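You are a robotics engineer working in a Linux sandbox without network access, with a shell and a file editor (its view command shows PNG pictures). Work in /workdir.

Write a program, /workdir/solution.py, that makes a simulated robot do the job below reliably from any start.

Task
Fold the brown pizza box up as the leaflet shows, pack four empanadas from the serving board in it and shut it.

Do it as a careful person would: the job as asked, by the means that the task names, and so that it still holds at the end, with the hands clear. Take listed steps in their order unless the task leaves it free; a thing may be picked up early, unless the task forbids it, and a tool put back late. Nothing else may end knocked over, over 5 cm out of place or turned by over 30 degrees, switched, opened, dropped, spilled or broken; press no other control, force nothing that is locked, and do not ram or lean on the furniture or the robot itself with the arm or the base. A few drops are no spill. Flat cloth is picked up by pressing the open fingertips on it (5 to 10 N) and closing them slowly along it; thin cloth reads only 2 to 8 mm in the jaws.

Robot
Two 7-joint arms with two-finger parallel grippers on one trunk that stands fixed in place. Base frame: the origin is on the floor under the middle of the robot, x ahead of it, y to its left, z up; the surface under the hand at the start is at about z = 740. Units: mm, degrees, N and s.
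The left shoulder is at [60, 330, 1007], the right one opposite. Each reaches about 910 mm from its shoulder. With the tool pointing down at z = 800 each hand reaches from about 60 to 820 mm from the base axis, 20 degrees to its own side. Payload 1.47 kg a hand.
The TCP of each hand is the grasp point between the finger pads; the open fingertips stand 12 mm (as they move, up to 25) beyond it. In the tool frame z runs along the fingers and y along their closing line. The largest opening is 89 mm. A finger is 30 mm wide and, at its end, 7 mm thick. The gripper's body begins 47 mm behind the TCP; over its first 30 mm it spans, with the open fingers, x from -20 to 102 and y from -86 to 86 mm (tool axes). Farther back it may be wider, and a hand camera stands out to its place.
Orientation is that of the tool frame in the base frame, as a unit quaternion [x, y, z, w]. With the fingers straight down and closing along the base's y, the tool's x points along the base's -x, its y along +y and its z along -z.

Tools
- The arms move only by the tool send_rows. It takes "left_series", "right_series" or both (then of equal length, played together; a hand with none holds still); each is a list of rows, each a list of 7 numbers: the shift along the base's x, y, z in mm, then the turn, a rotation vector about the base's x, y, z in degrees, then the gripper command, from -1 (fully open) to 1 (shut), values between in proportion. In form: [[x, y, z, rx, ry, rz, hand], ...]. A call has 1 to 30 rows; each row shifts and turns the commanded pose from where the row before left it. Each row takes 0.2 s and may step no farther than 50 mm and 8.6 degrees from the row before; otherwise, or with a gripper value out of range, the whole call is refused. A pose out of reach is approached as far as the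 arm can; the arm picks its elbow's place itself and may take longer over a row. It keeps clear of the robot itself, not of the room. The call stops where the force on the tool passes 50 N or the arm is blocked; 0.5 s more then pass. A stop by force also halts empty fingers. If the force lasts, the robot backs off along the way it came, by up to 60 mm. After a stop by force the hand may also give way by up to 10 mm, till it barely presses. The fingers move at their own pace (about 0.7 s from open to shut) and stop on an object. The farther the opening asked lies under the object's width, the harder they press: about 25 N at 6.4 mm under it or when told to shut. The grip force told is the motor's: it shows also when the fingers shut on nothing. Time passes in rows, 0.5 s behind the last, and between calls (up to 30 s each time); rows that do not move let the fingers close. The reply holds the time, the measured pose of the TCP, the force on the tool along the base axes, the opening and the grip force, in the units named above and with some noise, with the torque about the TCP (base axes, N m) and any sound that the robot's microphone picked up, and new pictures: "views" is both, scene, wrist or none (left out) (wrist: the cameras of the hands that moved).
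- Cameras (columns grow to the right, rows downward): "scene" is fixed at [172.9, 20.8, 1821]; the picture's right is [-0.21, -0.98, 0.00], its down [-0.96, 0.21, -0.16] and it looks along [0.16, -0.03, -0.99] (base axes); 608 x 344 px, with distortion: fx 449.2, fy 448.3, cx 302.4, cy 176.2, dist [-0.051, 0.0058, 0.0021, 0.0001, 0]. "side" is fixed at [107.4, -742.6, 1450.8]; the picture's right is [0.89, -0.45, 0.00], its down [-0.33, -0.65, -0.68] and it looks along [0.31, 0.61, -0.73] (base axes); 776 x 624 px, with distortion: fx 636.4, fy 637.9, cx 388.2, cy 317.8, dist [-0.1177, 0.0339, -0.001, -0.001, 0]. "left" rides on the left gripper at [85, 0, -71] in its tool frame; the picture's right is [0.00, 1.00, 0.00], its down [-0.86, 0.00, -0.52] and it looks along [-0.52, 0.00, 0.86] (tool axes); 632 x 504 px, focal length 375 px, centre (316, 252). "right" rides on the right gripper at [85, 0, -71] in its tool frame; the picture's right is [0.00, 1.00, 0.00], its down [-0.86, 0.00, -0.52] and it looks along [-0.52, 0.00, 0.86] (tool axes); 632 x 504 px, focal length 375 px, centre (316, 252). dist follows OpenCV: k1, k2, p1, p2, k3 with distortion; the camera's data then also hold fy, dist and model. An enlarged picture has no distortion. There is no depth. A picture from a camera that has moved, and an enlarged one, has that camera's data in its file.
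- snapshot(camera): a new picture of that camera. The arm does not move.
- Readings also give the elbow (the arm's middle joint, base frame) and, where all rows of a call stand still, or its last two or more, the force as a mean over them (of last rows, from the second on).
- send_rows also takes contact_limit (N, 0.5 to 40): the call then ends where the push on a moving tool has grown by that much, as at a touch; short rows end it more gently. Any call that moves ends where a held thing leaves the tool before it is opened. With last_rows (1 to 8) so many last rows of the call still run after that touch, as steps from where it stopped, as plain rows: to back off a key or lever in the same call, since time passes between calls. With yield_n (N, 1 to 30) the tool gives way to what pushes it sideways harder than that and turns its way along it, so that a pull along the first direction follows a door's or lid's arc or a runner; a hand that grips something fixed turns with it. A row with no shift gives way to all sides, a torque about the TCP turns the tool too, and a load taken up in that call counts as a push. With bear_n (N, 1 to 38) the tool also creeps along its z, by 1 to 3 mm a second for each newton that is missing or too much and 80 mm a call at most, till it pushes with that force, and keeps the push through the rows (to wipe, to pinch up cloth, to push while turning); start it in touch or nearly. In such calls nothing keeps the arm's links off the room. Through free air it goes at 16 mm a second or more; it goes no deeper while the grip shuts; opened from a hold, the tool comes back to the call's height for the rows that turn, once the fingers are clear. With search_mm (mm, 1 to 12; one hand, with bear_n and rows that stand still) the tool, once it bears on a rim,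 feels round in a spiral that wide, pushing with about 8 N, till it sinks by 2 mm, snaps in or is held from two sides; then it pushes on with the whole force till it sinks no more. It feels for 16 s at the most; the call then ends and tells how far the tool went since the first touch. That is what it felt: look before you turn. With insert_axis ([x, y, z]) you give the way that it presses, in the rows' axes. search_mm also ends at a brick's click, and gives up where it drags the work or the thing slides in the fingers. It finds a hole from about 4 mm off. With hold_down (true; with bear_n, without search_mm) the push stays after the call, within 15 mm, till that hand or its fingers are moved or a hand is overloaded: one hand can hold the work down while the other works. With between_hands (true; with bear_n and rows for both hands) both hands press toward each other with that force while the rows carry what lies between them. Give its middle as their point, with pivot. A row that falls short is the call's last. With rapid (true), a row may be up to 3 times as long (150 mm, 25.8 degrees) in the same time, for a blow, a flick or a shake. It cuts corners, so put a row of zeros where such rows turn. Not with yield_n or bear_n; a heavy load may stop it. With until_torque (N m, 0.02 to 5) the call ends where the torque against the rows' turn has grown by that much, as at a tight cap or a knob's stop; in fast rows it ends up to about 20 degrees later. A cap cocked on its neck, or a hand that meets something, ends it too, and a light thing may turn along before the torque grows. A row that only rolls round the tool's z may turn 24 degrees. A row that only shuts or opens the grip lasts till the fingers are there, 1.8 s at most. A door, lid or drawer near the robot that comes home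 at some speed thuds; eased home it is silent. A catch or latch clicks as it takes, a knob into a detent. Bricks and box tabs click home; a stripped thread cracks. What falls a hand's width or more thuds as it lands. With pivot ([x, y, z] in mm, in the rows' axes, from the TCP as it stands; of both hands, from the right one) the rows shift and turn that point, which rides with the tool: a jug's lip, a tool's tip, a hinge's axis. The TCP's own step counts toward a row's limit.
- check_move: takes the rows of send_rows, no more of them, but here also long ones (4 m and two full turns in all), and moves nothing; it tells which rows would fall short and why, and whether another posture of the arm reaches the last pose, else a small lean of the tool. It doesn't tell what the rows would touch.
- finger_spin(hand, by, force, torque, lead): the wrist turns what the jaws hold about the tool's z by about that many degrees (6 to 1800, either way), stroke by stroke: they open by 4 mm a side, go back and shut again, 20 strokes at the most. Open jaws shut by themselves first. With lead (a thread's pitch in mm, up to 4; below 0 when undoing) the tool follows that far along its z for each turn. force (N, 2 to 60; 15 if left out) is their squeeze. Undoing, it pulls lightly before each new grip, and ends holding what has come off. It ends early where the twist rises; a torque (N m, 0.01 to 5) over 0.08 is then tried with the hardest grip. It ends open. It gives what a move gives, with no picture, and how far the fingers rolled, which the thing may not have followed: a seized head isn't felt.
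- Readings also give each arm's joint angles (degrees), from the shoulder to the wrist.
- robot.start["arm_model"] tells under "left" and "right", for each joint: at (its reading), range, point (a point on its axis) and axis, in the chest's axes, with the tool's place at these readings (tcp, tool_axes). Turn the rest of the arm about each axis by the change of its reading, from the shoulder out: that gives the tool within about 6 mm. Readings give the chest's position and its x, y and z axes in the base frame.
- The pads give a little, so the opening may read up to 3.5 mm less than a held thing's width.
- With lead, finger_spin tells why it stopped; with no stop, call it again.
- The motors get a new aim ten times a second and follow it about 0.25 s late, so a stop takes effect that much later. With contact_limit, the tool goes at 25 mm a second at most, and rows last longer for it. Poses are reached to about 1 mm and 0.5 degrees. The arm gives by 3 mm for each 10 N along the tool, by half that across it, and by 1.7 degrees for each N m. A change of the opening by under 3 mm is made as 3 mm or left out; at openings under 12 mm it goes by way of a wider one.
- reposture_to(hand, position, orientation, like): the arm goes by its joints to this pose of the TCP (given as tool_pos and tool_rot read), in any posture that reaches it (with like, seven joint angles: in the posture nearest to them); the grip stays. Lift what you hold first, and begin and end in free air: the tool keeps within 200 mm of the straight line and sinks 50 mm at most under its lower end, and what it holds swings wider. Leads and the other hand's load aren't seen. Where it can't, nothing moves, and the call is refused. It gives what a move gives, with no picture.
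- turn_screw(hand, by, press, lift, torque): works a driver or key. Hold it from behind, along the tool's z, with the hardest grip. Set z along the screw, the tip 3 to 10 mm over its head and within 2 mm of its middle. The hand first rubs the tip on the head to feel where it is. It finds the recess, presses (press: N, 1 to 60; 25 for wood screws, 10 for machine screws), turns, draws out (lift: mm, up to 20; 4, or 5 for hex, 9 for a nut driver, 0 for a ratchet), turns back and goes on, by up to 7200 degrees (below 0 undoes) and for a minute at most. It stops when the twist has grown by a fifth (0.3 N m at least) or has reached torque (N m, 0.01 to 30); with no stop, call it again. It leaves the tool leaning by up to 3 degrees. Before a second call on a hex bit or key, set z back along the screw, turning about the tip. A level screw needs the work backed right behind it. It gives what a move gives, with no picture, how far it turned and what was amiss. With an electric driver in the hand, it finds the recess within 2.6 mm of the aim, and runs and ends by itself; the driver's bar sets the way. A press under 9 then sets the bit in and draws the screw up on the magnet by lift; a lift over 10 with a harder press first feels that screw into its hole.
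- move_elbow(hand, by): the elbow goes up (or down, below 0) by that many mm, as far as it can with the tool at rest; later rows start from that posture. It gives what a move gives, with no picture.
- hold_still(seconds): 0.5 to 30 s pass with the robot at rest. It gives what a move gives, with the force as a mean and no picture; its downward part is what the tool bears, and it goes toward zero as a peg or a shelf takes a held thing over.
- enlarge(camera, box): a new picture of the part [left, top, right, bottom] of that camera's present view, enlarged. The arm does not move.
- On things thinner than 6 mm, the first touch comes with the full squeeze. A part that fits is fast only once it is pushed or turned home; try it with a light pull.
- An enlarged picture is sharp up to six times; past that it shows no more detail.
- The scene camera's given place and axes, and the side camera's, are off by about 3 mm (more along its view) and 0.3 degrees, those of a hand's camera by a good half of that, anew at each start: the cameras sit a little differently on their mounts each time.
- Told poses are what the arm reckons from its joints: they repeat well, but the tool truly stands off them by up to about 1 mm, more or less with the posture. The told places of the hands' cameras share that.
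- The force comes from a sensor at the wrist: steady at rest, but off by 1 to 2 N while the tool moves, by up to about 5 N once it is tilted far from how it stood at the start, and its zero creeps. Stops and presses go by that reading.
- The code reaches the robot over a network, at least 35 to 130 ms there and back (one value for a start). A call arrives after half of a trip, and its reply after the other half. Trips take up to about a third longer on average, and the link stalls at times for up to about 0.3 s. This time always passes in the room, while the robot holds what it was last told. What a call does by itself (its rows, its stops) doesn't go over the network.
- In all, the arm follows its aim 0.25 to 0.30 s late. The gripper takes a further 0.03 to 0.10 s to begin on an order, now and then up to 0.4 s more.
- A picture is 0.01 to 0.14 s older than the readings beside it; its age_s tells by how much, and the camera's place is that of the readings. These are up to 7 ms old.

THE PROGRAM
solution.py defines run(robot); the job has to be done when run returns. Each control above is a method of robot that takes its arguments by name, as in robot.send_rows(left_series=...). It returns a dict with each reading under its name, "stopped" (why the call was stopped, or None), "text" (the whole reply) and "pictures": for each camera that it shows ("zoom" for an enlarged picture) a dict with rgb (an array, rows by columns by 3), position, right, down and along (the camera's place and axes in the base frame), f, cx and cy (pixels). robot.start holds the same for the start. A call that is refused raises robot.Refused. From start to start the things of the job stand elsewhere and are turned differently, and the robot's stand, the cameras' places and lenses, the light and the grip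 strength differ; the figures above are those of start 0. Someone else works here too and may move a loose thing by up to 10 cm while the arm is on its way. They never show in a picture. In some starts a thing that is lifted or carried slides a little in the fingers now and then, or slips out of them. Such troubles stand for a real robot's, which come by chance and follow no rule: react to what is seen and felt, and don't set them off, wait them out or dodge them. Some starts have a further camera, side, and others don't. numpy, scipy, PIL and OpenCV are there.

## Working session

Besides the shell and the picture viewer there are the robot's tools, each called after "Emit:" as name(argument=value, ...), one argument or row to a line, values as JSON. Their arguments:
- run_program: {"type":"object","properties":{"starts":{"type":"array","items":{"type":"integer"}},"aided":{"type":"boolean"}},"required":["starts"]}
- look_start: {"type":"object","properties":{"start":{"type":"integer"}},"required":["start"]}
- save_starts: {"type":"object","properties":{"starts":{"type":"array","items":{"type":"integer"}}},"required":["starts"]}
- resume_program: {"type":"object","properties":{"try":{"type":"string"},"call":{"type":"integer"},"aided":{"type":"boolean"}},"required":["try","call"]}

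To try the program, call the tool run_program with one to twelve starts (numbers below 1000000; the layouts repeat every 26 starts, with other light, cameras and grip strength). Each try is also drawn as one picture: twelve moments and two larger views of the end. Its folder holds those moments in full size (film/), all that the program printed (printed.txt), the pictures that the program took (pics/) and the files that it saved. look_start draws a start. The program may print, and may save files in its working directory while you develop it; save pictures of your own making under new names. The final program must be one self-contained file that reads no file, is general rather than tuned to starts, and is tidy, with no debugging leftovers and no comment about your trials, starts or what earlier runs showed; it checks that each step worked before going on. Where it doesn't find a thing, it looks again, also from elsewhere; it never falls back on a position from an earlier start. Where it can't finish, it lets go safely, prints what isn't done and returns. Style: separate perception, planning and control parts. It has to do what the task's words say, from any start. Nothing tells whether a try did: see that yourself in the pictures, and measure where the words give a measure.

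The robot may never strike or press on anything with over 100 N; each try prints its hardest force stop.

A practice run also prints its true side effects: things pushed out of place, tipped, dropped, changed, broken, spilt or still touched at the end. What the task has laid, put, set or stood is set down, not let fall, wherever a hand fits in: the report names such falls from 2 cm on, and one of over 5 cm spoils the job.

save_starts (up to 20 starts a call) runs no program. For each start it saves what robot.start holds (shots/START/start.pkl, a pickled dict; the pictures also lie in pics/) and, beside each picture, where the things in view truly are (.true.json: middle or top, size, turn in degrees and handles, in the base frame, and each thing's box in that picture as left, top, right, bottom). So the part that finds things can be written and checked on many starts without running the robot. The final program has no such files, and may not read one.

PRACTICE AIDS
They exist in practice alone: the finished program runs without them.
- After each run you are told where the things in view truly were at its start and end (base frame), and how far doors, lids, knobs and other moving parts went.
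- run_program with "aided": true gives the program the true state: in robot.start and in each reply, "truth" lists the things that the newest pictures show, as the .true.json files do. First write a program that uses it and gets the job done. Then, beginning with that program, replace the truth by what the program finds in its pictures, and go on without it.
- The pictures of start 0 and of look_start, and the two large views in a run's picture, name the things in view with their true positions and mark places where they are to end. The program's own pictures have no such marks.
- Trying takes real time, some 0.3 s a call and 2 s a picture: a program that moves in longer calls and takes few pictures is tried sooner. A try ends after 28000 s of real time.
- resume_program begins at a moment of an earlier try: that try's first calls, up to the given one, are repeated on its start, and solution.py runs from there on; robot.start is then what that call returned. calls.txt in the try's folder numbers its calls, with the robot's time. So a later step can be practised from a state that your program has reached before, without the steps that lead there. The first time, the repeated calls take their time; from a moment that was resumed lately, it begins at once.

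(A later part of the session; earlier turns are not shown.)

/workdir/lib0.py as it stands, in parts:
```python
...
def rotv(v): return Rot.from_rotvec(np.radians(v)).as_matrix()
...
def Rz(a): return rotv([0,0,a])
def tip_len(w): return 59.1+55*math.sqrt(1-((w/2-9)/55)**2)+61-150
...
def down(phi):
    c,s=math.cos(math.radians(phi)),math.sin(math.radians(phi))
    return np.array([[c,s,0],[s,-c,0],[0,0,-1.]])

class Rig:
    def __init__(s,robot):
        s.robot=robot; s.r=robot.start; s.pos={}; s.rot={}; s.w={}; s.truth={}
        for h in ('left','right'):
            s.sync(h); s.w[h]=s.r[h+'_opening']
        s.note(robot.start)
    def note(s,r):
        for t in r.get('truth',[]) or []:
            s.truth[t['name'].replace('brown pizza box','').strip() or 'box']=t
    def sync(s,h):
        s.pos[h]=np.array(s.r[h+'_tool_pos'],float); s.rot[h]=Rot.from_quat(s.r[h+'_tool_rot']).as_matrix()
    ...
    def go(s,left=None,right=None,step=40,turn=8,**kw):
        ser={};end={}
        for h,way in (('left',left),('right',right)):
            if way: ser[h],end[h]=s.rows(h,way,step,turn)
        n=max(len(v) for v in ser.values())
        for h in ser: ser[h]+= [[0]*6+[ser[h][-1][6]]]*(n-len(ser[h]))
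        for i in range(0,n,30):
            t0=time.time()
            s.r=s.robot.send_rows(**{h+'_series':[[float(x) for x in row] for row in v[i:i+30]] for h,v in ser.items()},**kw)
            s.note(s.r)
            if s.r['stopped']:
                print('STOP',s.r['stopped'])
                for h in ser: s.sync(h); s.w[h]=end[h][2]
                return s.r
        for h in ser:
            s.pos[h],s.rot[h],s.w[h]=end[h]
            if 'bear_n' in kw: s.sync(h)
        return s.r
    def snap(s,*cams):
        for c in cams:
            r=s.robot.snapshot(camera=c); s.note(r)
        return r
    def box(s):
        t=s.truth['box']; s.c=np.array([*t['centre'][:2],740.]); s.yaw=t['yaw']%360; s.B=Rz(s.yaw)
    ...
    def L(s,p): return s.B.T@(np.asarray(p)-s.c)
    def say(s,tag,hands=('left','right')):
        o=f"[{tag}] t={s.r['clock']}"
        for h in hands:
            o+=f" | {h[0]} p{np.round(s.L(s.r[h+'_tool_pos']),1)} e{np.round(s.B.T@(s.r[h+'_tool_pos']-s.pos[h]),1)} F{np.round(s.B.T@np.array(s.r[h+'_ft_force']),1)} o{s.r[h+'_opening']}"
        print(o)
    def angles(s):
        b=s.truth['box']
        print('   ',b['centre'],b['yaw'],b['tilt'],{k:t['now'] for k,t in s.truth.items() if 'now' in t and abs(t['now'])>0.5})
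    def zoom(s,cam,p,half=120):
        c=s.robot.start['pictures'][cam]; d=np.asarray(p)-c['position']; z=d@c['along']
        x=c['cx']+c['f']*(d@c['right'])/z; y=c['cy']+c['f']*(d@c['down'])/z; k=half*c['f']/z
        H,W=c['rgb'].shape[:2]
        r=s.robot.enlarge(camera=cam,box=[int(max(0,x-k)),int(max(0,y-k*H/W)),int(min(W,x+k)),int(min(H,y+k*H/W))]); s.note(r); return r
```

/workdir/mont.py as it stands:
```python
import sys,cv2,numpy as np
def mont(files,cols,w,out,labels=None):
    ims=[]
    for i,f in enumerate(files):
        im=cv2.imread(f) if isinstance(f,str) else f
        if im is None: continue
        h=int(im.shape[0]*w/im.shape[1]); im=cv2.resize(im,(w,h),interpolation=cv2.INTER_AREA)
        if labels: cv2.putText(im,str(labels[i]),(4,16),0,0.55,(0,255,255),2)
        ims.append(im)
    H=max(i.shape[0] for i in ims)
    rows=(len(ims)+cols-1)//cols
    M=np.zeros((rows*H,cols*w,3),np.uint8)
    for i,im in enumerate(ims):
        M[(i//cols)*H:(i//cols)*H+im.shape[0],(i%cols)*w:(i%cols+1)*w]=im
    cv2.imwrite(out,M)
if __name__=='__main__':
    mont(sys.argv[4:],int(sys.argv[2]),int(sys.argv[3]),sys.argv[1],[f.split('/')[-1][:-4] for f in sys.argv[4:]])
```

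Emit:
run_program(
  starts=[15],
  aided=true,
)

```text
start 15: the program ran to its end; ended at 23 s after 18 calls; force stops 0; side effects: none; picture: runs/004_start15/film.png
truly, at the start (base frame, mm): brown pizza box middle [424.0, -174.0, 741.0], turned -175.0 degrees; empanada middle [411.0, 253.0, 766.0], turned -144.0 degrees; brown pizza box inside top [424.0, -176.0, 743.0], turned -175.0 degrees; empanada middle [355.0, 305.0, 766.0], turned -135.0 degrees; empanada middle [455.0, 190.0, 766.0], turned -137.0 degrees; empanada middle [508.0, 136.0, 766.0], turned -142.0 degrees; brown pizza box left side middle [569.0, -161.0, 741.0], turned to 0.0 degrees (shut 90.0, open 0.0); brown pizza box back wall middle [434.0, -279.0, 741.0], turned to -0.0 degrees (shut 90.0, open 0.0); brown pizza box left back ear middle [578.0, -266.0, 741.0], turned to 0.0 degrees (shut 90.0, open 0.0); brown pizza box front wall middle [415.0, -68.0, 741.0], turned to -0.0 degrees (shut 90.0, open 0.0); brown pizza box left front ear middle [560.0, -54.0, 741.0], turned to -0.0 degrees (shut 90.0, open 0.0); brown pizza box wall top middle [412.0, -41.0, 741.0], turned to -0.0 degrees (shut 90.0, open 0.0); serving board middle [431.0, 223.0, 746.0], turned -139.0 degrees; brown pizza box inner wall middle [410.0, -15.0, 741.0], turned to -0.0 degrees (shut 90.0, open 0.0); brown pizza box lid middle [442.0, -379.0, 741.0], turned to 0.0 degrees (shut 90.0, open 0.0); brown pizza box right side middle [279.0, -187.0, 741.0], turned to 0.0 degrees (shut 90.0, open 0.0)
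truly, at the end (base frame, mm): brown pizza box middle [425.0, -174.0, 742.0], turned -175.0 degrees; empanada middle [411.0, 253.0, 766.0], turned -144.0 degrees; brown pizza box inside top [425.0, -175.0, 743.0], turned -175.0 degrees; empanada middle [355.0, 305.0, 766.0], turned -135.0 degrees; empanada middle [455.0, 190.0, 766.0], turned -137.0 degrees; empanada middle [508.0, 136.0, 766.0], turned -142.0 degrees; brown pizza box back wall middle [434.0, -279.0, 742.0], turned to 0.0 degrees (shut 90.0, open 0.0); brown pizza box lid middle [443.0, -379.0, 742.0], turned to -0.0 degrees (shut 90.0, open 0.0); brown pizza box right back ear middle [289.0, -291.0, 742.0], turned to 0.0 degrees (shut 90.0, open 0.0); brown pizza box left back ear middle [579.0, -266.0, 742.0], turned to 0.0 degrees (shut 90.0, open 0.0); brown pizza box right side middle [280.0, -186.0, 742.0], turned to 0.0 degrees (shut 90.0, open 0.0); brown pizza box left side middle [570.0, -161.0, 742.0], turned to 0.0 degrees (shut 90.0, open 0.0); brown pizza box front wall middle [416.0, -68.0, 742.0], turned to 0.0 degrees (shut 90.0, open 0.0); brown pizza box wall top middle [413.0, -41.0, 742.0], turned to -0.0 degrees (shut 90.0, open 0.0); brown pizza box right lid wing middle [308.0, -394.0, 742.0], turned to 0.0 degrees (shut 90.0, open 0.0); brown pizza box left lid wing middle [578.0, -370.0, 742.0], turned to 0.0 degrees (shut 90.0, open 0.0)
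truly, parts that move: brown pizza box left side turns from 90 (shut) to 0 (open) degrees: 0 at the start, 0 to 0 on the way, 0 at the end; brown pizza box back wall turns from 90 (shut) to 0 (open) degrees: -0 at the start, -0 to -0 on the way, 0 at the end; brown pizza box left back ear turns from 90 (shut) to 0 (open) degrees: 0 at the start, 0 to 0 on the way, 0 at the end; brown pizza box front wall turns from 90 (shut) to 0 (open) degrees: -0 at the start, -0 to -0 on the way, 0 at the end; brown pizza box left front ear turns from 90 (shut) to 0 (open) degrees: -0 at the start, -0 to -0 on the way, -0 at the end; brown pizza box wall top turns from 90 (shut) to 0 (open) degrees: -0 at the start, -0 to -0 on the way, -0 at the end; brown pizza box inner wall turns from 90 (shut) to 0 (open) degrees: -0 at the start, -0 to -0 on the way, -0 at the end; brown pizza box lid turns from 90 (shut) to 0 (open) degrees: 0 at the start, 0 to 0 on the way, -0 at the end
ht hand): the force on the tool changed by as much as was asked; the commanded pose now lies on the row's line, as far along as the tool got
[touch] t=17.6 | l p[ -29.7 -363.1  300.3] e[-0.1  0.1  0. ] F[0.1 0.1 0.2] o88.8 | r p[-0.4 60.  27.5] e[0. 0. 0.] F[-0.1 -0.1 -0.2] o0.0
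clock: 17.6
left_tool_pos: [421.9, 190.3, 1040.3]
left_tool_rot: [-0.001, 1.0, 0.0, 0.0]
left_ft_force: [-0.1, -0.1, 0.2]
left_torque: [0.02, 0.0, 0.0]
left_opening: 88.8
left_gripper_force: 0.0
left_joint angles: [38.9, -18.4, -15.3, 122.8, -4.9, 75.1, -154.3]
left_elbow: [34.0, 369.1, 1300.9]
right_tool_pos: [429.6, -233.7, 767.5]
right_tool_rot: [0.676, 0.737, -0.001, -0.001]
right_ft_force: [0.1, 0.1, -0.2]
right_torque: [-0.02, 0.01, 0.0]
right_opening: 0.0
right_gripper_force: 19.7
right_joint angles: [0.3, 7.6, 13.6, 147.3, -4.0, 25.5, -77.4]
right_elbow: [149.2, -317.2, 1290.9]
right joints allow a turn about the tool's z of: [260.0, -100.0]
chest position: [0.1, -0.1, 1006.9]
chest axes: [[1.0, 0.0, 0.0], [0.0, 1.0, 0.0], [0.0, 0.0, 1.0]]
stopped in row 1 (right hand): the force on the tool changed by as much as was asked; the commanded pose now lies on the row's line, as far along as the tool got
[rest] t=18.8 | l p[ -29.7 -363.1  300.3] e[-0.1  0.1  0. ] F[0.1 0.2 0.2] o88.8 | r p[-0.4 60.  27.4] e[ 0.   0.  -0.1] F[-0.2  0.   0.1] o0.0
[bear] t=21.0 | l p[ -29.4 -363.1  300.4] e[0.2 0.1 0.1] F[0.1 0.4 0.1] o88.8 | r p[-0.7 59.9 27.1] e[0. 0. 0.] F[ 6.   1.3 15. ] o0.0
clock: 21.0
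left_tool_pos: [421.6, 190.3, 1040.4]
left_tool_rot: [-0.001, 1.0, 0.0, 0.0]
left_ft_force: [-0.1, -0.4, 0.1]
left_mean force: [0.01, -0.18, 0.07]
left_torque: [0.07, -0.01, 0.01]
left_opening: 88.8
left_gripper_force: 0.1
left_joint angles: [38.9, -18.4, -15.3, 122.8, -4.9, 75.1, -154.3]
left_elbow: [34.0, 369.1, 1300.9]
right_tool_pos: [429.9, -233.6, 767.1]
right_tool_rot: [0.676, 0.737, -0.001, -0.001]
right_ft_force: [-5.9, -1.8, 15.0]
right_mean force: [-5.89, -1.76, 14.97]
right_still pressing with: 15
right_torque: [-0.03, 0.16, 0.01]
right_opening: 0.0
right_gripper_force: 17.6
right_joint angles: [0.3, 7.8, 13.6, 147.1, -4.2, 25.5, -77.2]
right_elbow: [150.0, -317.0, 1289.9]
right joints allow a turn about the tool's z of: [260.0, -140.0]
chest position: [-0.2, 0.0, 1006.9]
chest axes: [[1.0, 0.0, 0.0003], [0.0, 1.0, -0.0001], [-0.0003, 0.0001, 1.0]]
[up] t=22.4 | l p[ -29.6 -363.   300.3] e[0.  0.2 0. ] F[0. 0. 0.] o88.8 | r p[ 0.1 59.6 42.3] e[ 0.8 -0.3 -4.8] F[-0.1  0.1  0. ] o0.0
```

```bash
cd /workdir; ls runs; cat runs/*start15/printed.txt | cut -c1-400; ls runs/*start15/pics | grep png
```

```text
003_start2
004_start15
[ 424. -174.  740.] 185.0
[look] t=1.7 | l p[ -29.7 -363.1  300.3] e[-0.1  0.1  0. ] F[ 0.1 -0.   0.1] o88.8 | r p[-33.1  71.3 315.8] e[ 0.5 -1.   0.6] F[-0.2  0.1  0.8] o88.8
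[look] t=3.6 | l p[ -29.5 -363.1  300.4] e[0.1 0.1 0.1] F[-0.1  0.1 -0.1] o88.8 | r p[-33.1 -77.6 155.1] e[ 0.5  0.2 -0.1] F[-0.3 -0.1  0.6] o88.8
[look] t=5.8 | l p[ -29.6 -363.3  300.3] e[-0.  -0.1  0. ] F[-0.1 -0.2 -0.2] o88.8 | r p[-33.8 211.7 155.6] e[-0.2 -0.5  0.4] F[-0.1 -0.6  0.5] o88.8
clock: 5.8
left_tool_pos: [421.8, 190.5, 1040.3]
left_tool_rot: [-0.001, 1.0, 0.0, 0.0]
left_ft_force: [0.1, 0.2, -0.2]
left_torque: [-0.02, 0.01, -0.01]
left_opening: 88.8
left_gripper_force: 0.1
left_joint angles: [38.9, -18.4, -15.3, 122.8, -4.9, 75.1, -154.3]
left_elbow: [34.0, 369.1, 1300.9]
right_tool_pos: [476.1, -382.0, 895.6]
right_tool_rot: [0.125, 0.954, 0.034, -0.268]
right_ft_force: [0.0, 0.6, 0.5]
right_torque: [-0.08, -0.05, 0.03]
right_opening: 88.8
right_gripper_force: 0.0
right_joint angles: [-7.9, 20.4, -1.1, 101.9, 3.3, 89.0, -175.1]
right_elbow: [209.9, -352.0, 1263.2]
right joints allow a turn about the tool's z of: [360.0, 0.0]
chest position: [0.1, 0.0, 1006.9]
chest axes: [[1.0, 0.0, 0.0], [0.0, 1.0, -0.0001], [0.0, 0.0001, 1.0]]
{'stopped': None, 'text': 'every row is in reach', 'every row is in reach': '', 'truth': [{'name': 'brown pizza box', 'centre': [424.0, -174.0, 741.0], 'size': [243.0, 163.0, 3.0], 'yaw': -175.0, 'tilt': 0, 'foot_top_z': [740.0, 743.0]}, {'name': 'empanada', 'centre': [411.0, 253.0, 766.0], 'size': [104.0, 46.0, 27.0], 'yaw': -144.0, 'tilt': 0, 'foot_top_z': [752.0, 779.0]}, {'name': 'brown pizza 
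[half] t=7.6 | l p[ -29.6 -363.1  300.3] e[0.  0.1 0. ] F[-0.1  0.3  0.1] o88.8 | r p[1.000e-01 5.960e+01 1.199e+02] e[ 0.1 -0.4 -0.1] F[-0.2 -0.1  0. ] o44.0
[20] t=10.2 | l p[ -29.7 -363.   300.3] e[-0.1  0.2  0. ] F[-0.1  0.3  0.1] o88.8 | r p[  0.2  59.2 119.8] e[ 0.2 -0.8 -0.2] F[-0.2  0.2  0. ] o20.0
[10] t=11.4 | l p[ -29.7 -363.   300.3] e[-0.1  0.2  0. ] F[0.  0.1 0.2] o88.8 | r p[  0.6  59.8 119.9] e[ 0.6 -0.2 -0.1] F[-0.  -0.2  0. ] o10.0
[6] t=12.6 | l p[ -29.7 -363.   300.3] e[-0.1  0.2  0. ] F[-0.3  0.2  0.1] o88.8 | r p[  0.6  59.8 119.8] e[ 0.6 -0.2 -0.2] F[-0.1 -0.3  0. ] o5.2
[3] t=14.0 | l p[ -29.7 -363.   300.3] e[-0.1  0.2  0. ] F[-0.1  0.2  0.1] o88.8 | r p[  0.6  59.8 119.9] e[ 0.6 -0.2 -0.1] F[ 0.1 -0.2 -0.1] o10.4
[0] t=14.8 | l p[ -29.7 -363.   300.3] e[-0.1  0.2  0. ] F[-0.1  0.2  0.2] o88.8 | r p[  0.6  59.8 119.8] e[ 0.6 -0.2 -0.2] F[-0.1 -0.2  0. ] o0.0
[near] t=16.0 | l p[ -29.5 -363.1  300.2] e[ 0.1  0.1 -0.1] F[-0.1  0.   0.1] o88.8 | r p[-0.4 59.9 40.5] e[-0.4 -0.1  0.5] F[-0.1 -0.1  0.1] o0.0
STOP stopped in row 1 (right hand): the force on the tool changed by as much as was asked; the commanded pose now lies on the row's line, as far along as the tool got
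[touch] t=17.6 | l p[ -29.7 -363.1  300.3] e[-0.1  0.1  0. ] F[0.1 0.1 0.2] o88.8 | r p[-0.4 60.  27.5] e[0. 0. 0.] F[-0.1 -0.1 -0.2] o0.0
clock: 17.6
left_tool_pos: [421.9, 190.3, 1040.3]
left_tool_rot: [-0.001, 1.0, 0.0, 0.0]
left_ft_force: [-0.1, -0.1, 0.2]
left_torque: [0.02, 0.0, 0.0]
left_opening: 88.8
left_gripper_force: 0.0
left_joint angles: [38.9, -18.4, -15.3, 122.8, -4.9, 75.1, -154.3]
left_elbow: [34.0, 369.1, 1300.9]
right_tool_pos: [429.6, -233.7, 767.5]
right_tool_rot: [0.676, 0.737, -0.001, -0.001]
right_ft_force: [0.1, 0.1, -0.2]
right_torque: [-0.02, 0.01, 0.0]
right_opening: 0.0
right_gripper_force: 19.7
right_joint angles: [0.3, 7.6, 13.6, 147.3, -4.0, 25.5, -77.4]
right_elbow: [149.2, -317.2, 1290.9]
right joints allow a turn about the tool's z of: [260.0, -100.0]
chest position: [0.1, -0.1, 1006.9]
chest axes: [[1.0, 0.0, 0.0], [0.0, 1.0, 0.0], [0.0, 0.0, 1.0]]
stopped in row 1 (right hand): the force on the tool changed by as much as was asked; the commanded pose now lies on the row's line, as far along as the tool got
[rest] t=18.8 | l p[ -29.7 -363.1  300.3] e[-0.1  0.1  0. ] F[0.1 0.2 0.2] o88.8 | r p[-0.4 60.  27.4] e[ 0.   0.  -0.1] F[-0.2  0.   0.1] o0.0
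[bear] t=21.0 | l p[ -29.4 -363.1  300.4] e[0.2 0.1 0.1] F[0.1 0.4 0.1] o88.8 | r p[-0.7 59.9 27.1] e[0. 0. 0.] F[ 6.   1.3 15. ] o0.0
clock: 21.0
left_tool_pos: [421.6, 190.3, 1040.4]
left_tool_rot: [-0.001, 1.0, 0.0, 0.0]
left_ft_force: [-0.1, -0.4, 0.1]
left_mean force: [0.01, -0.18, 0.07]
left_torque: [0.07, -0.01, 0.01]
left_opening: 88.8
left_gripper_force: 0.1
left_joint angles: [38.9, -18.4, -15.3, 122.8, -4.9, 75.1, -154.3]
left_elbow: [34.0, 369.1, 1300.9]
right_tool_pos: [429.9, -233.6, 767.1]
right_tool_rot: [0.676, 0.737, -0.001, -0.001]
right_ft_force: [-5.9, -1.8, 15.0]
right_mean force: [-5.89, -1.76, 14.97]
right_still pressing with: 15
right_torque: [-0.03, 0.16, 0.01]
right_opening: 0.0
right_gripper_force: 17.6
right_joint angles: [0.3, 7.8, 13.6, 147.1, -4.2, 25.5, -77.2]
right_elbow: [150.0, -317.0, 1289.9]
right joints allow a turn about the tool's z of: [260.0, -140.0]
chest position: [-0.2, 0.0, 1006.9]
chest axes: [[1.0, 0.0, 0.0003], [0.0, 1.0, -0.0001], [-0.0003, 0.0001, 1.0]]
[up] t=22.4 | l p[ -29.6 -363.   300.3] e[0.  0.2 0. ] F[0. 0. 0.] o88.8 | r p[ 0.1 59.6 42.3] e[ 0.8 -0.3 -4.8] F[-0.1  0.1  0. ] o0.0
000_left.png
000_right.png
000_scene.png
000_side.png
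001_right.png
002_right.png
003_right.png
007_zoom.png
009_zoom.png
015_zoom.png
```

```bash
cd /workdir && python3 mont.py my/m.png 3 620 runs/004_start15/pics/00[123]_right.png runs/004_start15/pics/*zoom.png
```

```text
(no output)
```

View /workdir/my/m.png

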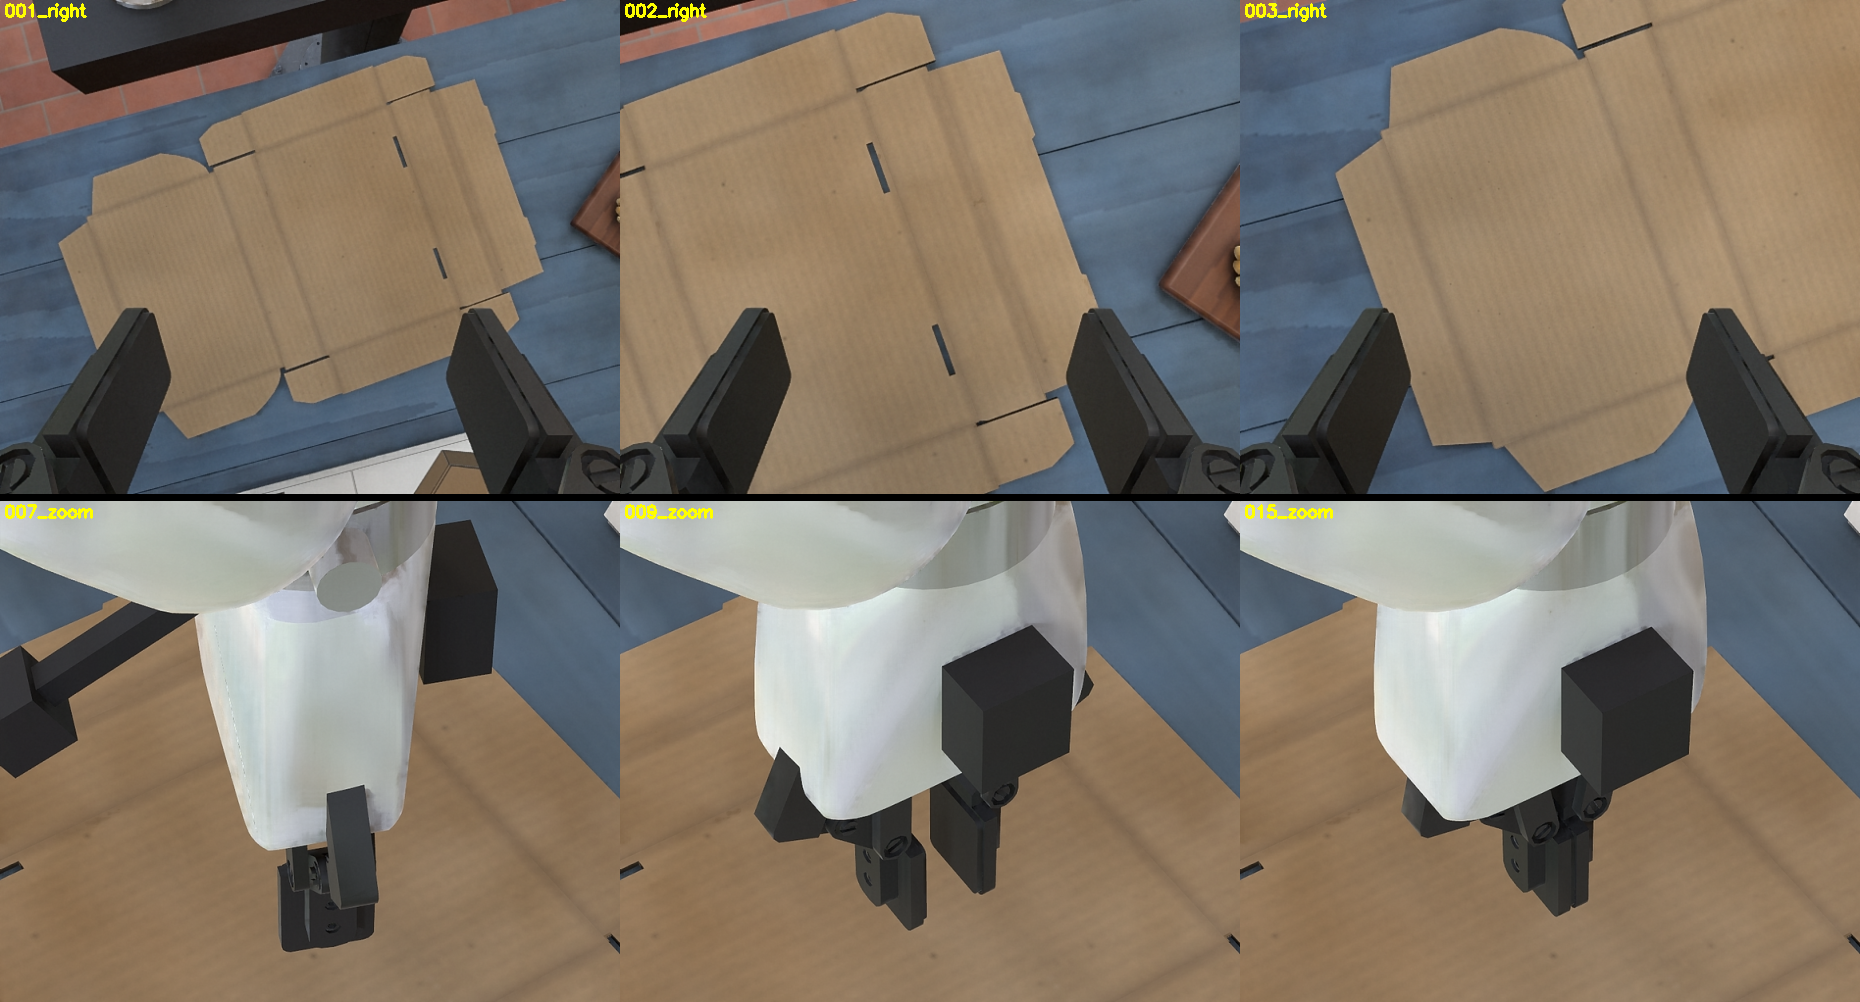

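```bash
cd /workdir && cat > rect.py <<'E'
import json,cv2,numpy as np
def loadcam(f):
    c=json.load(open(f[:-4]+'.json')); c={k:(np.array(v) if isinstance(v,list) else v) for k,v in c.items()}
    c['rgb']=cv2.imread(f)[:,:,::-1].copy(); return c
def project(c,P):
    d=P-c['position']; z=d@c['along']; x=d@c['right']/z; y=d@c['down']/z
    if 'dist' in c:
        k1,k2,p1,p2,k3=c['dist']; r2=x*x+y*y; k=1+k1*r2+k2*r2*r2+k3*r2**3
        x,y=x*k+2*p1*x*y+p2*(r2+2*x*x),y*k+p1*(r2+2*y*y)+2*p2*x*y
    return np.stack([c['cx']+c['f']*x,c['cy']+c.get('fy',c['f'])*y],-1)
def rect(c,cen,yaw,z,ur,vr,s):
    a=np.radians(yaw); U,V=np.meshgrid(np.arange(ur[0],ur[1],1/s),np.arange(vr[0],vr[1],1/s),indexing='ij')
    P=np.stack([cen[0]+U*np.cos(a)-V*np.sin(a),cen[1]+U*np.sin(a)+V*np.cos(a),np.full_like(U,z)],-1)
    p=project(c,P).astype(np.float32)-0.5
    return cv2.remap(c['rgb'][:,:,::-1],p[...,0],p[...,1],cv2.INTER_CUBIC)
if __name__=='__main__':
    s=3.4
    a=rect(loadcam('runs/004_start15/pics/002_right.png'),(424,-174),185.2,743,(-180,180),(-200,340),s)
    b=rect(loadcam('runs/004_start15/pics/003_right.png'),(424,-174),185.2,743,(-180,180),(-200,340),s)
    k=int(260*s); a[:,k:]=b[:,k:]
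    for v in range(-200,340,20):
        x=int((v+200)*s); cv2.putText(a,str(v),(x-12,int(180*s)),0,0.4,(0,0,0),1)
        for u in range(-180,180,20): cv2.circle(a,(x,int((u+180)*s)),1,(0,0,255),-1)
    for u in range(-180,180,20): cv2.putText(a,str(u),(int(200*s)+4,int((u+180)*s)+4),0,0.4,(0,0,0),1)
    cv2.imwrite('my/m.png',a)
E
python3 rect.py
```

```text
(no output)
```

View /workdir/my/m.png

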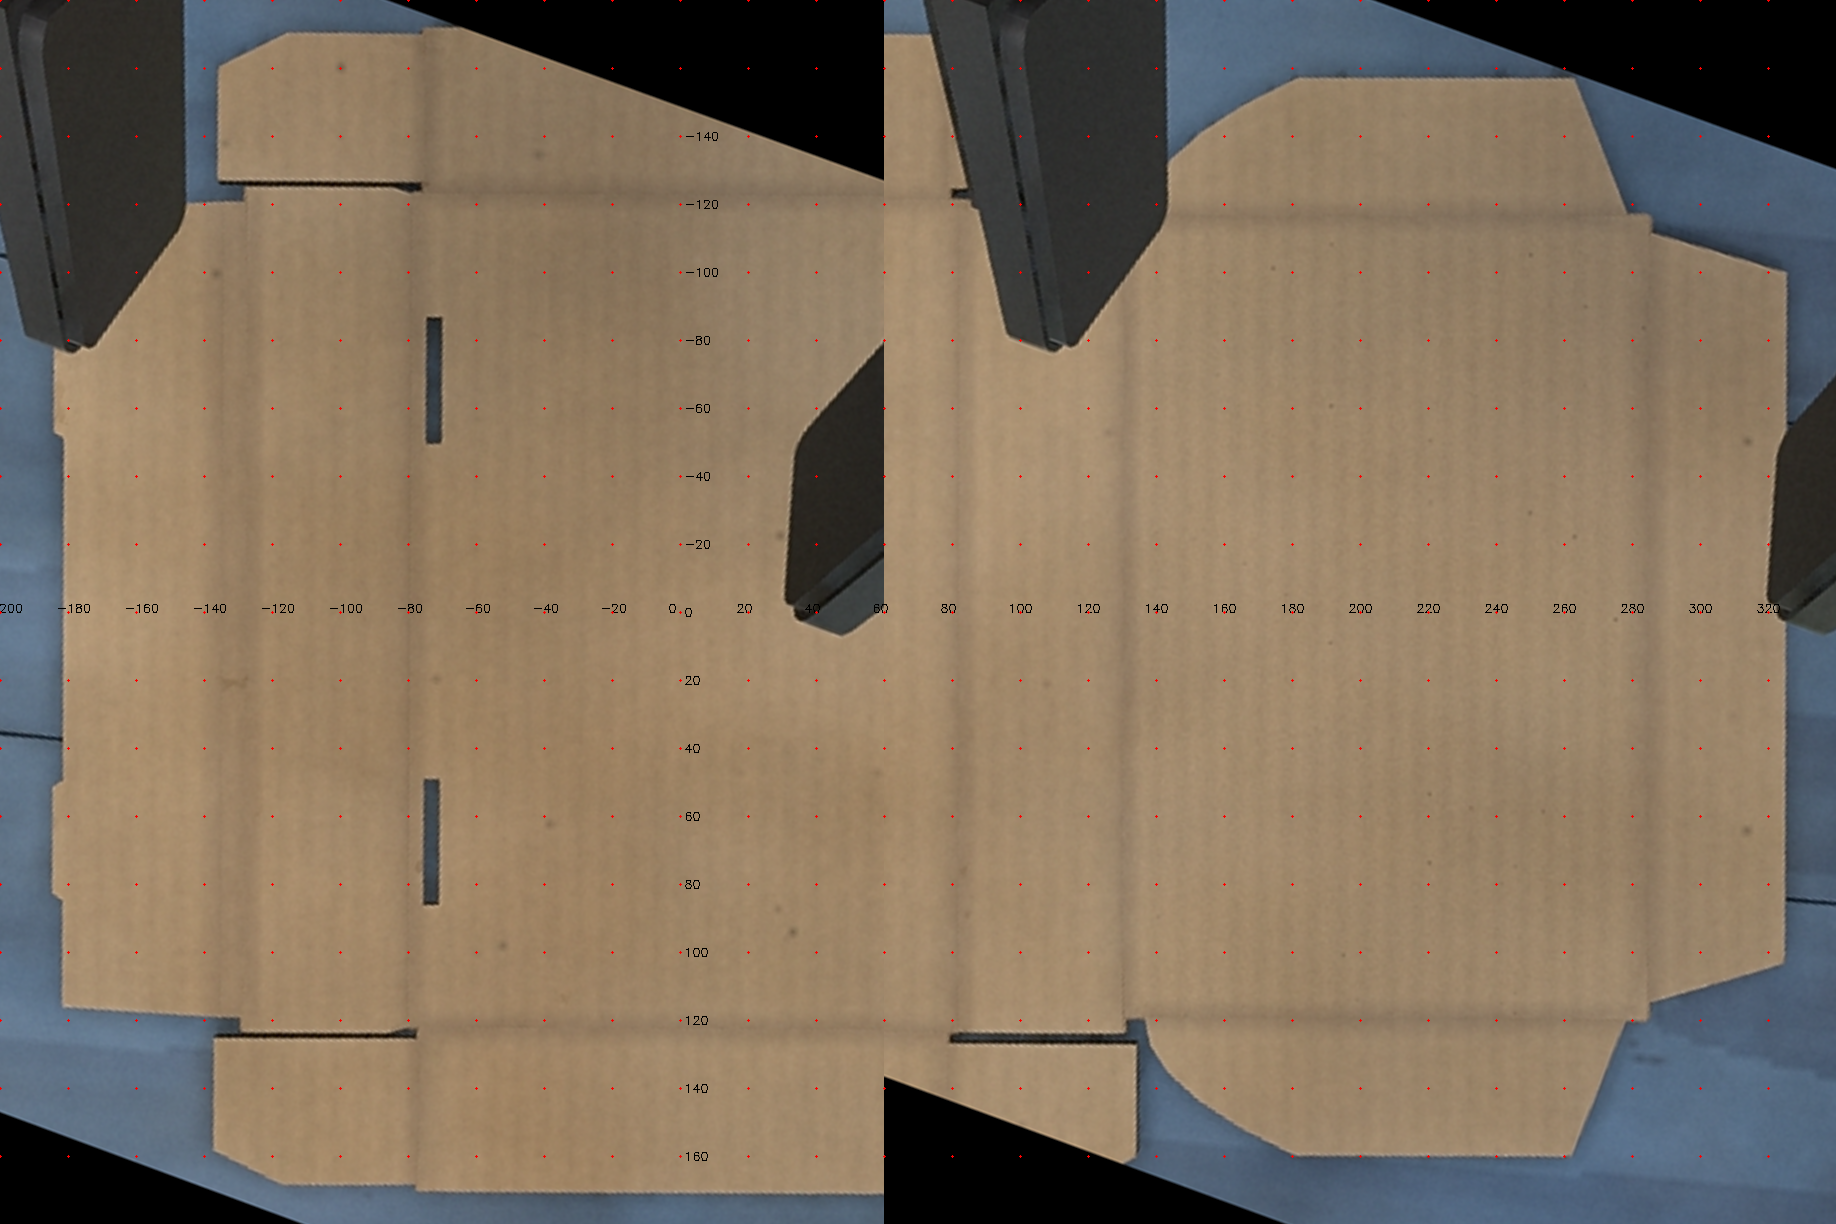

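```bash
cd /workdir
python3 - <<'E'
s=open('/workdir/lib0.py').read()
s=s.replace("class Rig:","""np.set_printoptions(suppress=True,linewidth=200)
def print(*a):
    with open('log.txt','a') as f: f.write(' '.join(str(x) for x in a)+'\\n')
def lean(phi,toward,deg):
    '''tool pointing down, camera to azimuth phi, its body leaning to azimuth toward'''
    t=math.radians(toward)
    return rotv(np.array([-math.sin(t),math.cos(t),0])*deg)@down(phi)
class Rig:""")
s=s.replace("print('STOP',s.r['stopped'])","print('STOP',s.r['stopped'][:90])")
s+='''
    def T(s,u,v,w,R,wd=0,off=(0,0)):
        """pose that puts the tool point (off x, off y, fingertip) on the box point"""
        R=s.B@R
        return (s.P(u,v,w)-R@np.array([off[0],off[1],tip_len(wd)]),R,wd)
    def press(s,h,n):
        r=s.go(**{h:[(None,None,None,6)]},bear_n=n,hold_down=True); return r
    def still(s,t=0.6):
        s.r=s.robot.hold_still(seconds=t); s.note(s.r)
        for h in ('left','right'):
            if h+'_mean force' in s.r: s.r[h+'_ft_force']=s.r[h+'_mean force']
'''
open('/workdir/lib0.py','w').write(s)
E
cat > e2.py <<'E'
def run(robot):
    g=Rig(robot); g.box(); g.yaw=185.2; g.B=Rz(g.yaw)
    RL=lean(-10,-90,15)
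    RR=down(-90)
    g.go(right=[g.T(190,20,200,down(-45)),g.T(190,20,60,RR)])
    g.go(left=[g.T(-30,-50,150,RL),g.T(-30,-50,8,RL)]); g.say('L')
    g.go(left=[g.T(-30,-50,0,RL)],contact_limit=3)
    g.press('left',15); g.say('held')
    g.go(right=[g.T(182,20,6,RR)])
    g.go(right=[g.T(182,20,-3,RR)],contact_limit=2); g.say('table')
    w0=g.L(g.pos['right'])[2]-tip_len(0)+0.7
    g.go(right=[g.T(182,20,w0,RR)])
    g.go(right=[g.T(170,20,w0,RR)],contact_limit=4); g.still(); g.say('edge')
    u0=g.L(g.pos['right'])[0]
    g.snap('side'); g.angles()
    for th in (5,10,20,30,45,60):
        a=math.radians(th)
        g.go(right=[g.T(u0-1-48*(1-math.cos(a)),20,w0+min(48*math.sin(a),25),RR)],step=4); g.still(); g.say('th%d'%th,['right']); g.angles()
    g.snap('side'); g.angles()
    def sweep(us):
        for u in us:
            g.go(right=[g.T(u,20,25,RR)],step=5); g.still(); g.say('u%d'%u,['right']); g.angles()
    sweep([140,130,135,140,150,170])
    g.snap('side'); g.angles()
    g.still(10); g.angles()
    sweep([130,120,170])
    g.snap('side'); g.angles()
    sweep([120,110,100,170])
    g.snap('side'); g.angles()
    g.still(20);g.snap('side'); g.angles()
E
cat lib0.py e2.py > solution.py
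```

```text
(no output)
```

Emit:
run_program(
  starts=[15],
  aided=true,
)

```text
start 15: the program ran to its end; ended at 100 s after 55 calls; force stops 1, the hardest at 64 N; side effects: emp box is still touched; picture: runs/005_start15/film.png
truly, at the start (base frame, mm): brown pizza box middle [424.0, -174.0, 741.0], turned -175.0 degrees; empanada middle [411.0, 253.0, 766.0], turned -144.0 degrees; brown pizza box inside top [424.0, -176.0, 743.0], turned -175.0 degrees; empanada middle [355.0, 305.0, 766.0], turned -135.0 degrees; empanada middle [455.0, 190.0, 766.0], turned -137.0 degrees; empanada middle [508.0, 136.0, 766.0], turned -142.0 degrees; brown pizza box left side middle [569.0, -161.0, 741.0], turned to 0.0 degrees (shut 90.0, open 0.0); brown pizza box back wall middle [434.0, -279.0, 741.0], turned to -0.0 degrees (shut 90.0, open 0.0); brown pizza box left back ear middle [578.0, -266.0, 741.0], turned to 0.0 degrees (shut 90.0, open 0.0); brown pizza box front wall middle [415.0, -68.0, 741.0], turned to -0.0 degrees (shut 90.0, open 0.0); brown pizza box left front ear middle [560.0, -54.0, 741.0], turned to -0.0 degrees (shut 90.0, open 0.0); brown pizza box wall top middle [412.0, -41.0, 741.0], turned to -0.0 degrees (shut 90.0, open 0.0); serving board middle [431.0, 223.0, 746.0], turned -139.0 degrees; brown pizza box inner wall middle [410.0, -15.0, 741.0], turned to -0.0 degrees (shut 90.0, open 0.0); brown pizza box lid middle [442.0, -379.0, 741.0], turned to 0.0 degrees (shut 90.0, open 0.0); brown pizza box right side middle [279.0, -187.0, 741.0], turned to 0.0 degrees (shut 90.0, open 0.0)
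truly, at the end (base frame, mm): brown pizza box middle [427.0, -177.0, 742.0], turned -175.0 degrees; empanada middle [411.0, 253.0, 766.0], turned -144.0 degrees; brown pizza box inside top [427.0, -179.0, 743.0], turned -175.0 degrees; empanada middle [355.0, 305.0, 766.0], turned -135.0 degrees; empanada middle [455.0, 190.0, 766.0], turned -137.0 degrees; empanada middle [508.0, 136.0, 766.0], turned -142.0 degrees; brown pizza box right side middle [281.0, -189.0, 741.0], turned to -0.0 degrees (shut 90.0, open 0.0); brown pizza box front wall middle [418.0, -72.0, 742.0], turned to 0.0 degrees (shut 90.0, open 0.0); brown pizza box wall top middle [415.0, -44.0, 742.0], turned to -0.0 degrees (shut 90.0, open 0.0); brown pizza box right back ear middle [291.0, -294.0, 742.0], turned to 0.0 degrees (shut 90.0, open 0.0); brown pizza box inner wall middle [413.0, -18.0, 742.0], turned to -0.0 degrees (shut 90.0, open 0.0); brown pizza box left front ear middle [563.0, -58.0, 742.0], turned to -0.0 degrees (shut 90.0, open 0.0); brown pizza box left side middle [572.0, -165.0, 742.0], turned to 0.0 degrees (shut 90.0, open 0.0); brown pizza box right front ear middle [273.0, -82.0, 742.0], turned to 0.0 degrees (shut 90.0, open 0.0); brown pizza box back wall middle [436.0, -283.0, 741.0], turned to -0.0 degrees (shut 90.0, open 0.0); brown pizza box right lid wing middle [309.0, -397.0, 742.0], turned to 0.0 degrees (shut 90.0, open 0.0)
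truly, parts that move: brown pizza box left side turns from 90 (shut) to 0 (open) degrees: 0 at the start, 0 to 0 on the way, 0 at the end; brown pizza box back wall turns from 90 (shut) to 0 (open) degrees: -0 at the start, -0 to -0 on the way, -0 at the end; brown pizza box left back ear turns from 90 (shut) to 0 (open) degrees: 0 at the start, 0 to 0 on the way, 0 at the end; brown pizza box front wall turns from 90 (shut) to 0 (open) degrees: -0 at the start, -0 to -0 on the way, 0 at the end; brown pizza box left front ear turns from 90 (shut) to 0 (open) degrees: -0 at the start, -0 to -0 on the way, -0 at the end; brown pizza box wall top turns from 90 (shut) to 0 (open) degrees: -0 at the start, -0 to -0 on the way, -0 at the end; brown pizza box inner wall turns from 90 (shut) to 0 (open) degrees: -0 at the start, -0 to -0 on the way, -0 at the end; brown pizza box lid turns from 90 (shut) to 0 (open) degrees: 0 at the start, 0 to 0 on the way, 0 at the end
```

```bash
cd /workdir; d=$(ls -d runs/* | tail -1); cat $d/log.txt; python3 mont.py my/m.png 4 480 $d/pics/*side.png
```

```text
[L] t=6.6 | l p[-29.8 -55.3  31.7] e[0.2 1.  0.2] F[0.3 0.3 0. ] o0.0 | r p[190.   19.9  85.1] e[-0.  -0.1  0.7] F[-0.1  0.  -0.2] o0.0
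STOP stopped in row 1 (left hand): the force on the tool changed by as much as was asked; the c
[held] t=9.6 | l p[-31.8 -52.9  26.8] e[0. 0. 0.] F[ 2.7 -6.  14.7] o0.0 | r p[190.3  19.9  85. ] e[ 0.3 -0.1  0.6] F[-0.1 -0.2 -0.1] o0.0
STOP stopped in row 1 (right hand): the force on the tool passed its limit at 64 N (the reading
[table] t=12.0 | l p[-31.7 -53.   27.5] e[ 0.1 -0.1  0.7] F[ 0.7 -0.6  2.2] o0.0 | r p[182.4  20.1  24.5] e[0. 0. 0.] F[ 0.3 -0.  -0.2] o0.0
STOP stopped in row 1 (right hand): the force on the tool changed by as much as was asked; the 
[edge] t=15.4 | l p[-31.6 -53.2  27.9] e[ 0.2 -0.2  1.1] F[ 0.3 -0.2  0.8] o0.0 | r p[171.4  19.1  27. ] e[0. 0. 0.] F[-1.1  0.5  3.1] o0.0
    [427.0, -177.0, 741.0] -175.0 0 {}
[th5] t=17.7 | r p[171.9  20.9  28. ] e[ 1.6  0.9 -1.4] F[-0.2 -0.  -0.2] o0.0
    [427.0, -177.0, 742.0] -175.0 0 {}
[th10] t=20.0 | r p[171.7  20.8  32.1] e[ 2.   0.8 -1.4] F[ 0.1  0.  -0.4] o0.0
    [427.0, -177.0, 742.0] -175.0 0 {}
[th20] t=22.4 | r p[169.2  20.2  39.7] e[ 1.7  0.2 -1.9] F[-0.   0.  -0.2] o0.0
    [427.0, -177.0, 742.0] -175.0 0 {}
[th30] t=24.9 | r p[165.5  20.8  46.9] e[ 1.5  0.8 -2.3] F[ 0.   0.1 -0.2] o0.0
    [427.0, -177.0, 742.0] -175.0 0 {}
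[th45] t=27.2 | r p[158.4  20.9  48.7] e[ 2.1  0.9 -1.5] F[-0.1  0.2 -0.3] o0.0
    [427.0, -177.0, 742.0] -175.0 0 {}
[th60] t=29.7 | r p[148.8  20.9  48.8] e[ 2.4  0.9 -1.4] F[-0.1  0.1 -0.1] o0.0
    [427.0, -177.0, 742.0] -175.0 0 {}
    [427.0, -177.0, 742.0] -175.0 0 {}
[u140] t=32.1 | r p[141.9  20.9  47.8] e[ 1.9  0.9 -1.6] F[-0.1  0.1 -0.2] o0.0
    [427.0, -177.0, 742.0] -175.0 0 {}
[u130] t=34.4 | r p[131.7  20.7  47.6] e[ 1.7  0.7 -1.8] F[-0.   0.2 -0.2] o0.0
    [427.0, -177.0, 742.0] -175.0 0 {}
[u135] t=36.7 | r p[136.8  20.8  47.7] e[ 1.8  0.8 -1.7] F[ 0. -0. -0.] o0.0
    [427.0, -177.0, 742.0] -175.0 0 {}
[u140] t=38.7 | r p[141.3  20.7  47.6] e[ 1.3  0.7 -1.8] F[ 0.  -0.1 -0.3] o0.0
    [427.0, -177.0, 742.0] -175.0 0 {}
[u150] t=41.2 | r p[151.4  20.5  47.4] e[ 1.4  0.5 -2. ] F[-0.2  0.3 -0.1] o0.0
    [427.0, -177.0, 742.0] -175.0 0 {}
[u170] t=44.1 | r p[171.9  20.4  47.4] e[ 1.9  0.4 -2. ] F[-0.1  0.1 -0.2] o0.0
    [427.0, -177.0, 742.0] -175.0 0 {}
    [427.0, -177.0, 742.0] -175.0 0 {}
    [427.0, -177.0, 742.0] -175.0 0 {}
[u130] t=58.5 | r p[132.3  20.6  47.7] e[ 2.3  0.6 -1.7] F[-0.1  0.1 -0.1] o0.0
    [427.0, -177.0, 741.0] -175.0 0 {}
[u120] t=61.0 | r p[122.5  20.7  47.7] e[ 2.5  0.7 -1.7] F[-0.1  0.1 -0.3] o0.0
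    [427.0, -177.0, 741.0] -175.0 0 {}
[u170] t=65.1 | r p[171.7  20.7  48.1] e[ 1.7  0.7 -1.3] F[-0.3  0.2 -0.1] o0.0
    [427.0, -177.0, 742.0] -175.0 0 {}
    [427.0, -177.0, 742.0] -175.0 0 {}
[u120] t=69.4 | r p[122.3  20.8  47.8] e[ 2.3  0.8 -1.6] F[-0.   0.1 -0.1] o0.0
    [427.0, -177.0, 742.0] -175.0 0 {}
[u110] t=71.8 | r p[112.1  21.   47.8] e[ 2.1  1.  -1.6] F[ 0.2  0.2 -0.2] o0.0
    [427.0, -177.0, 742.0] -175.0 0 {}
[u100] t=74.3 | r p[102.   20.9  47.6] e[ 2.   0.9 -1.8] F[-0.2  0.1 -0. ] o0.0
    [427.0, -177.0, 742.0] -175.0 0 {}
[u170] t=79.2 | r p[171.2  20.1  47.6] e[ 1.2  0.1 -1.8] F[ 0.1  0.3 -0.3] o0.0
    [427.0, -177.0, 742.0] -175.0 0 {}
    [427.0, -177.0, 742.0] -175.0 0 {}
    [427.0, -177.0, 742.0] -175.0 0 {}
```

```bash
cd /workdir
python3 - <<'E'
s=open('/workdir/lib0.py').read()
s=s.replace('''o=f"[{tag}] t={s.r['clock']}"''','''o=f"[{tag}] t={s.r['clock']} wall={time.time()-T0:.0f}"''')
s=s.replace("class Rig:","T0=time.time()\nclass Rig:")
s=s.replace("print('STOP',s.r['stopped'][:90])","'as much as was asked' in s.r['stopped'] or print('STOP',s.r['stopped'][:130])")
s+='''
    def F(s,h): return s.B.T@np.array(s.r[h+'_ft_force'])
    def shift(s,h,d,step=40,**kw):
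        return s.go(**{h:[(s.pos[h]+s.B@np.array(d,float),None,None)]},step=step,**kw)
    def fix(s,h,t):
        s.sync(h); return s.go(**{h:[t]})
    def touch(s,h,d,n=2,step=0.35):
        return s.shift(h,d,step,contact_limit=n)
'''
open('/workdir/lib0.py','w').write(s)
E
cat > e3.py <<'E'
def run(robot):
    g=Rig(robot); g.box()
    var={424:'A',416:'B',414:'C'}[int(g.c[0])]; print(var)
    RL=lean(-10,-90,15)
    RR,wd,off={'A':(down(-90),0,(0,7)),'B':(lean(-90,0,6),50,(0,-25)),'C':(lean(-90,0,20),0,(0,7))}[var]
    def T(u,w): return g.T(u,20,w,RR,wd,off)
    g.go(right=[g.T(190,20,200,down(-45)),T(175,60),T(175,4)],left=[g.T(-30,-50,150,RL),g.T(-30,-50,8,RL)])
    g.touch('left',[0,0,-6]); g.press('left',15); g.say('held')
    g.touch('right',[0,0,-6]); g.say('table',['right'])
    g.shift('right',[0,0,0.8]); g.say('up',['right'])
    g.touch('right',[-9,0,0],4); g.say('edge')
    g.shift('right',[-0.7,0,0]);g.still(); g.say('edge')
    last=np.zeros(3)
    for th in (4,10,20,30):
        a=math.radians(th); d=np.array([-0.5-48*(1-math.cos(a)),0,48*math.sin(a)])
        g.shift('right',d-last,1.5); last=d; g.say('th%d'%th,['right']); g.angles()
    g.zoom('side',g.P(120,0,20),200); g.angles()
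    def sweep(us):
        for u in us:
            g.go(right=[T(u,24) if var!='B' else g.T(u,20,24,RR,88,(0,-44))],step=6); g.say('u%d'%u,['right']); g.angles()
    if var=='B': return
    sweep([150,135,123,165])
    g.zoom('side',g.P(120,0,20),200); g.angles()
    sweep([112,165])
    g.zoom('side',g.P(120,0,20),200); g.angles()
E
cat lib0.py e3.py > solution.py
```

```text
(no output)
```

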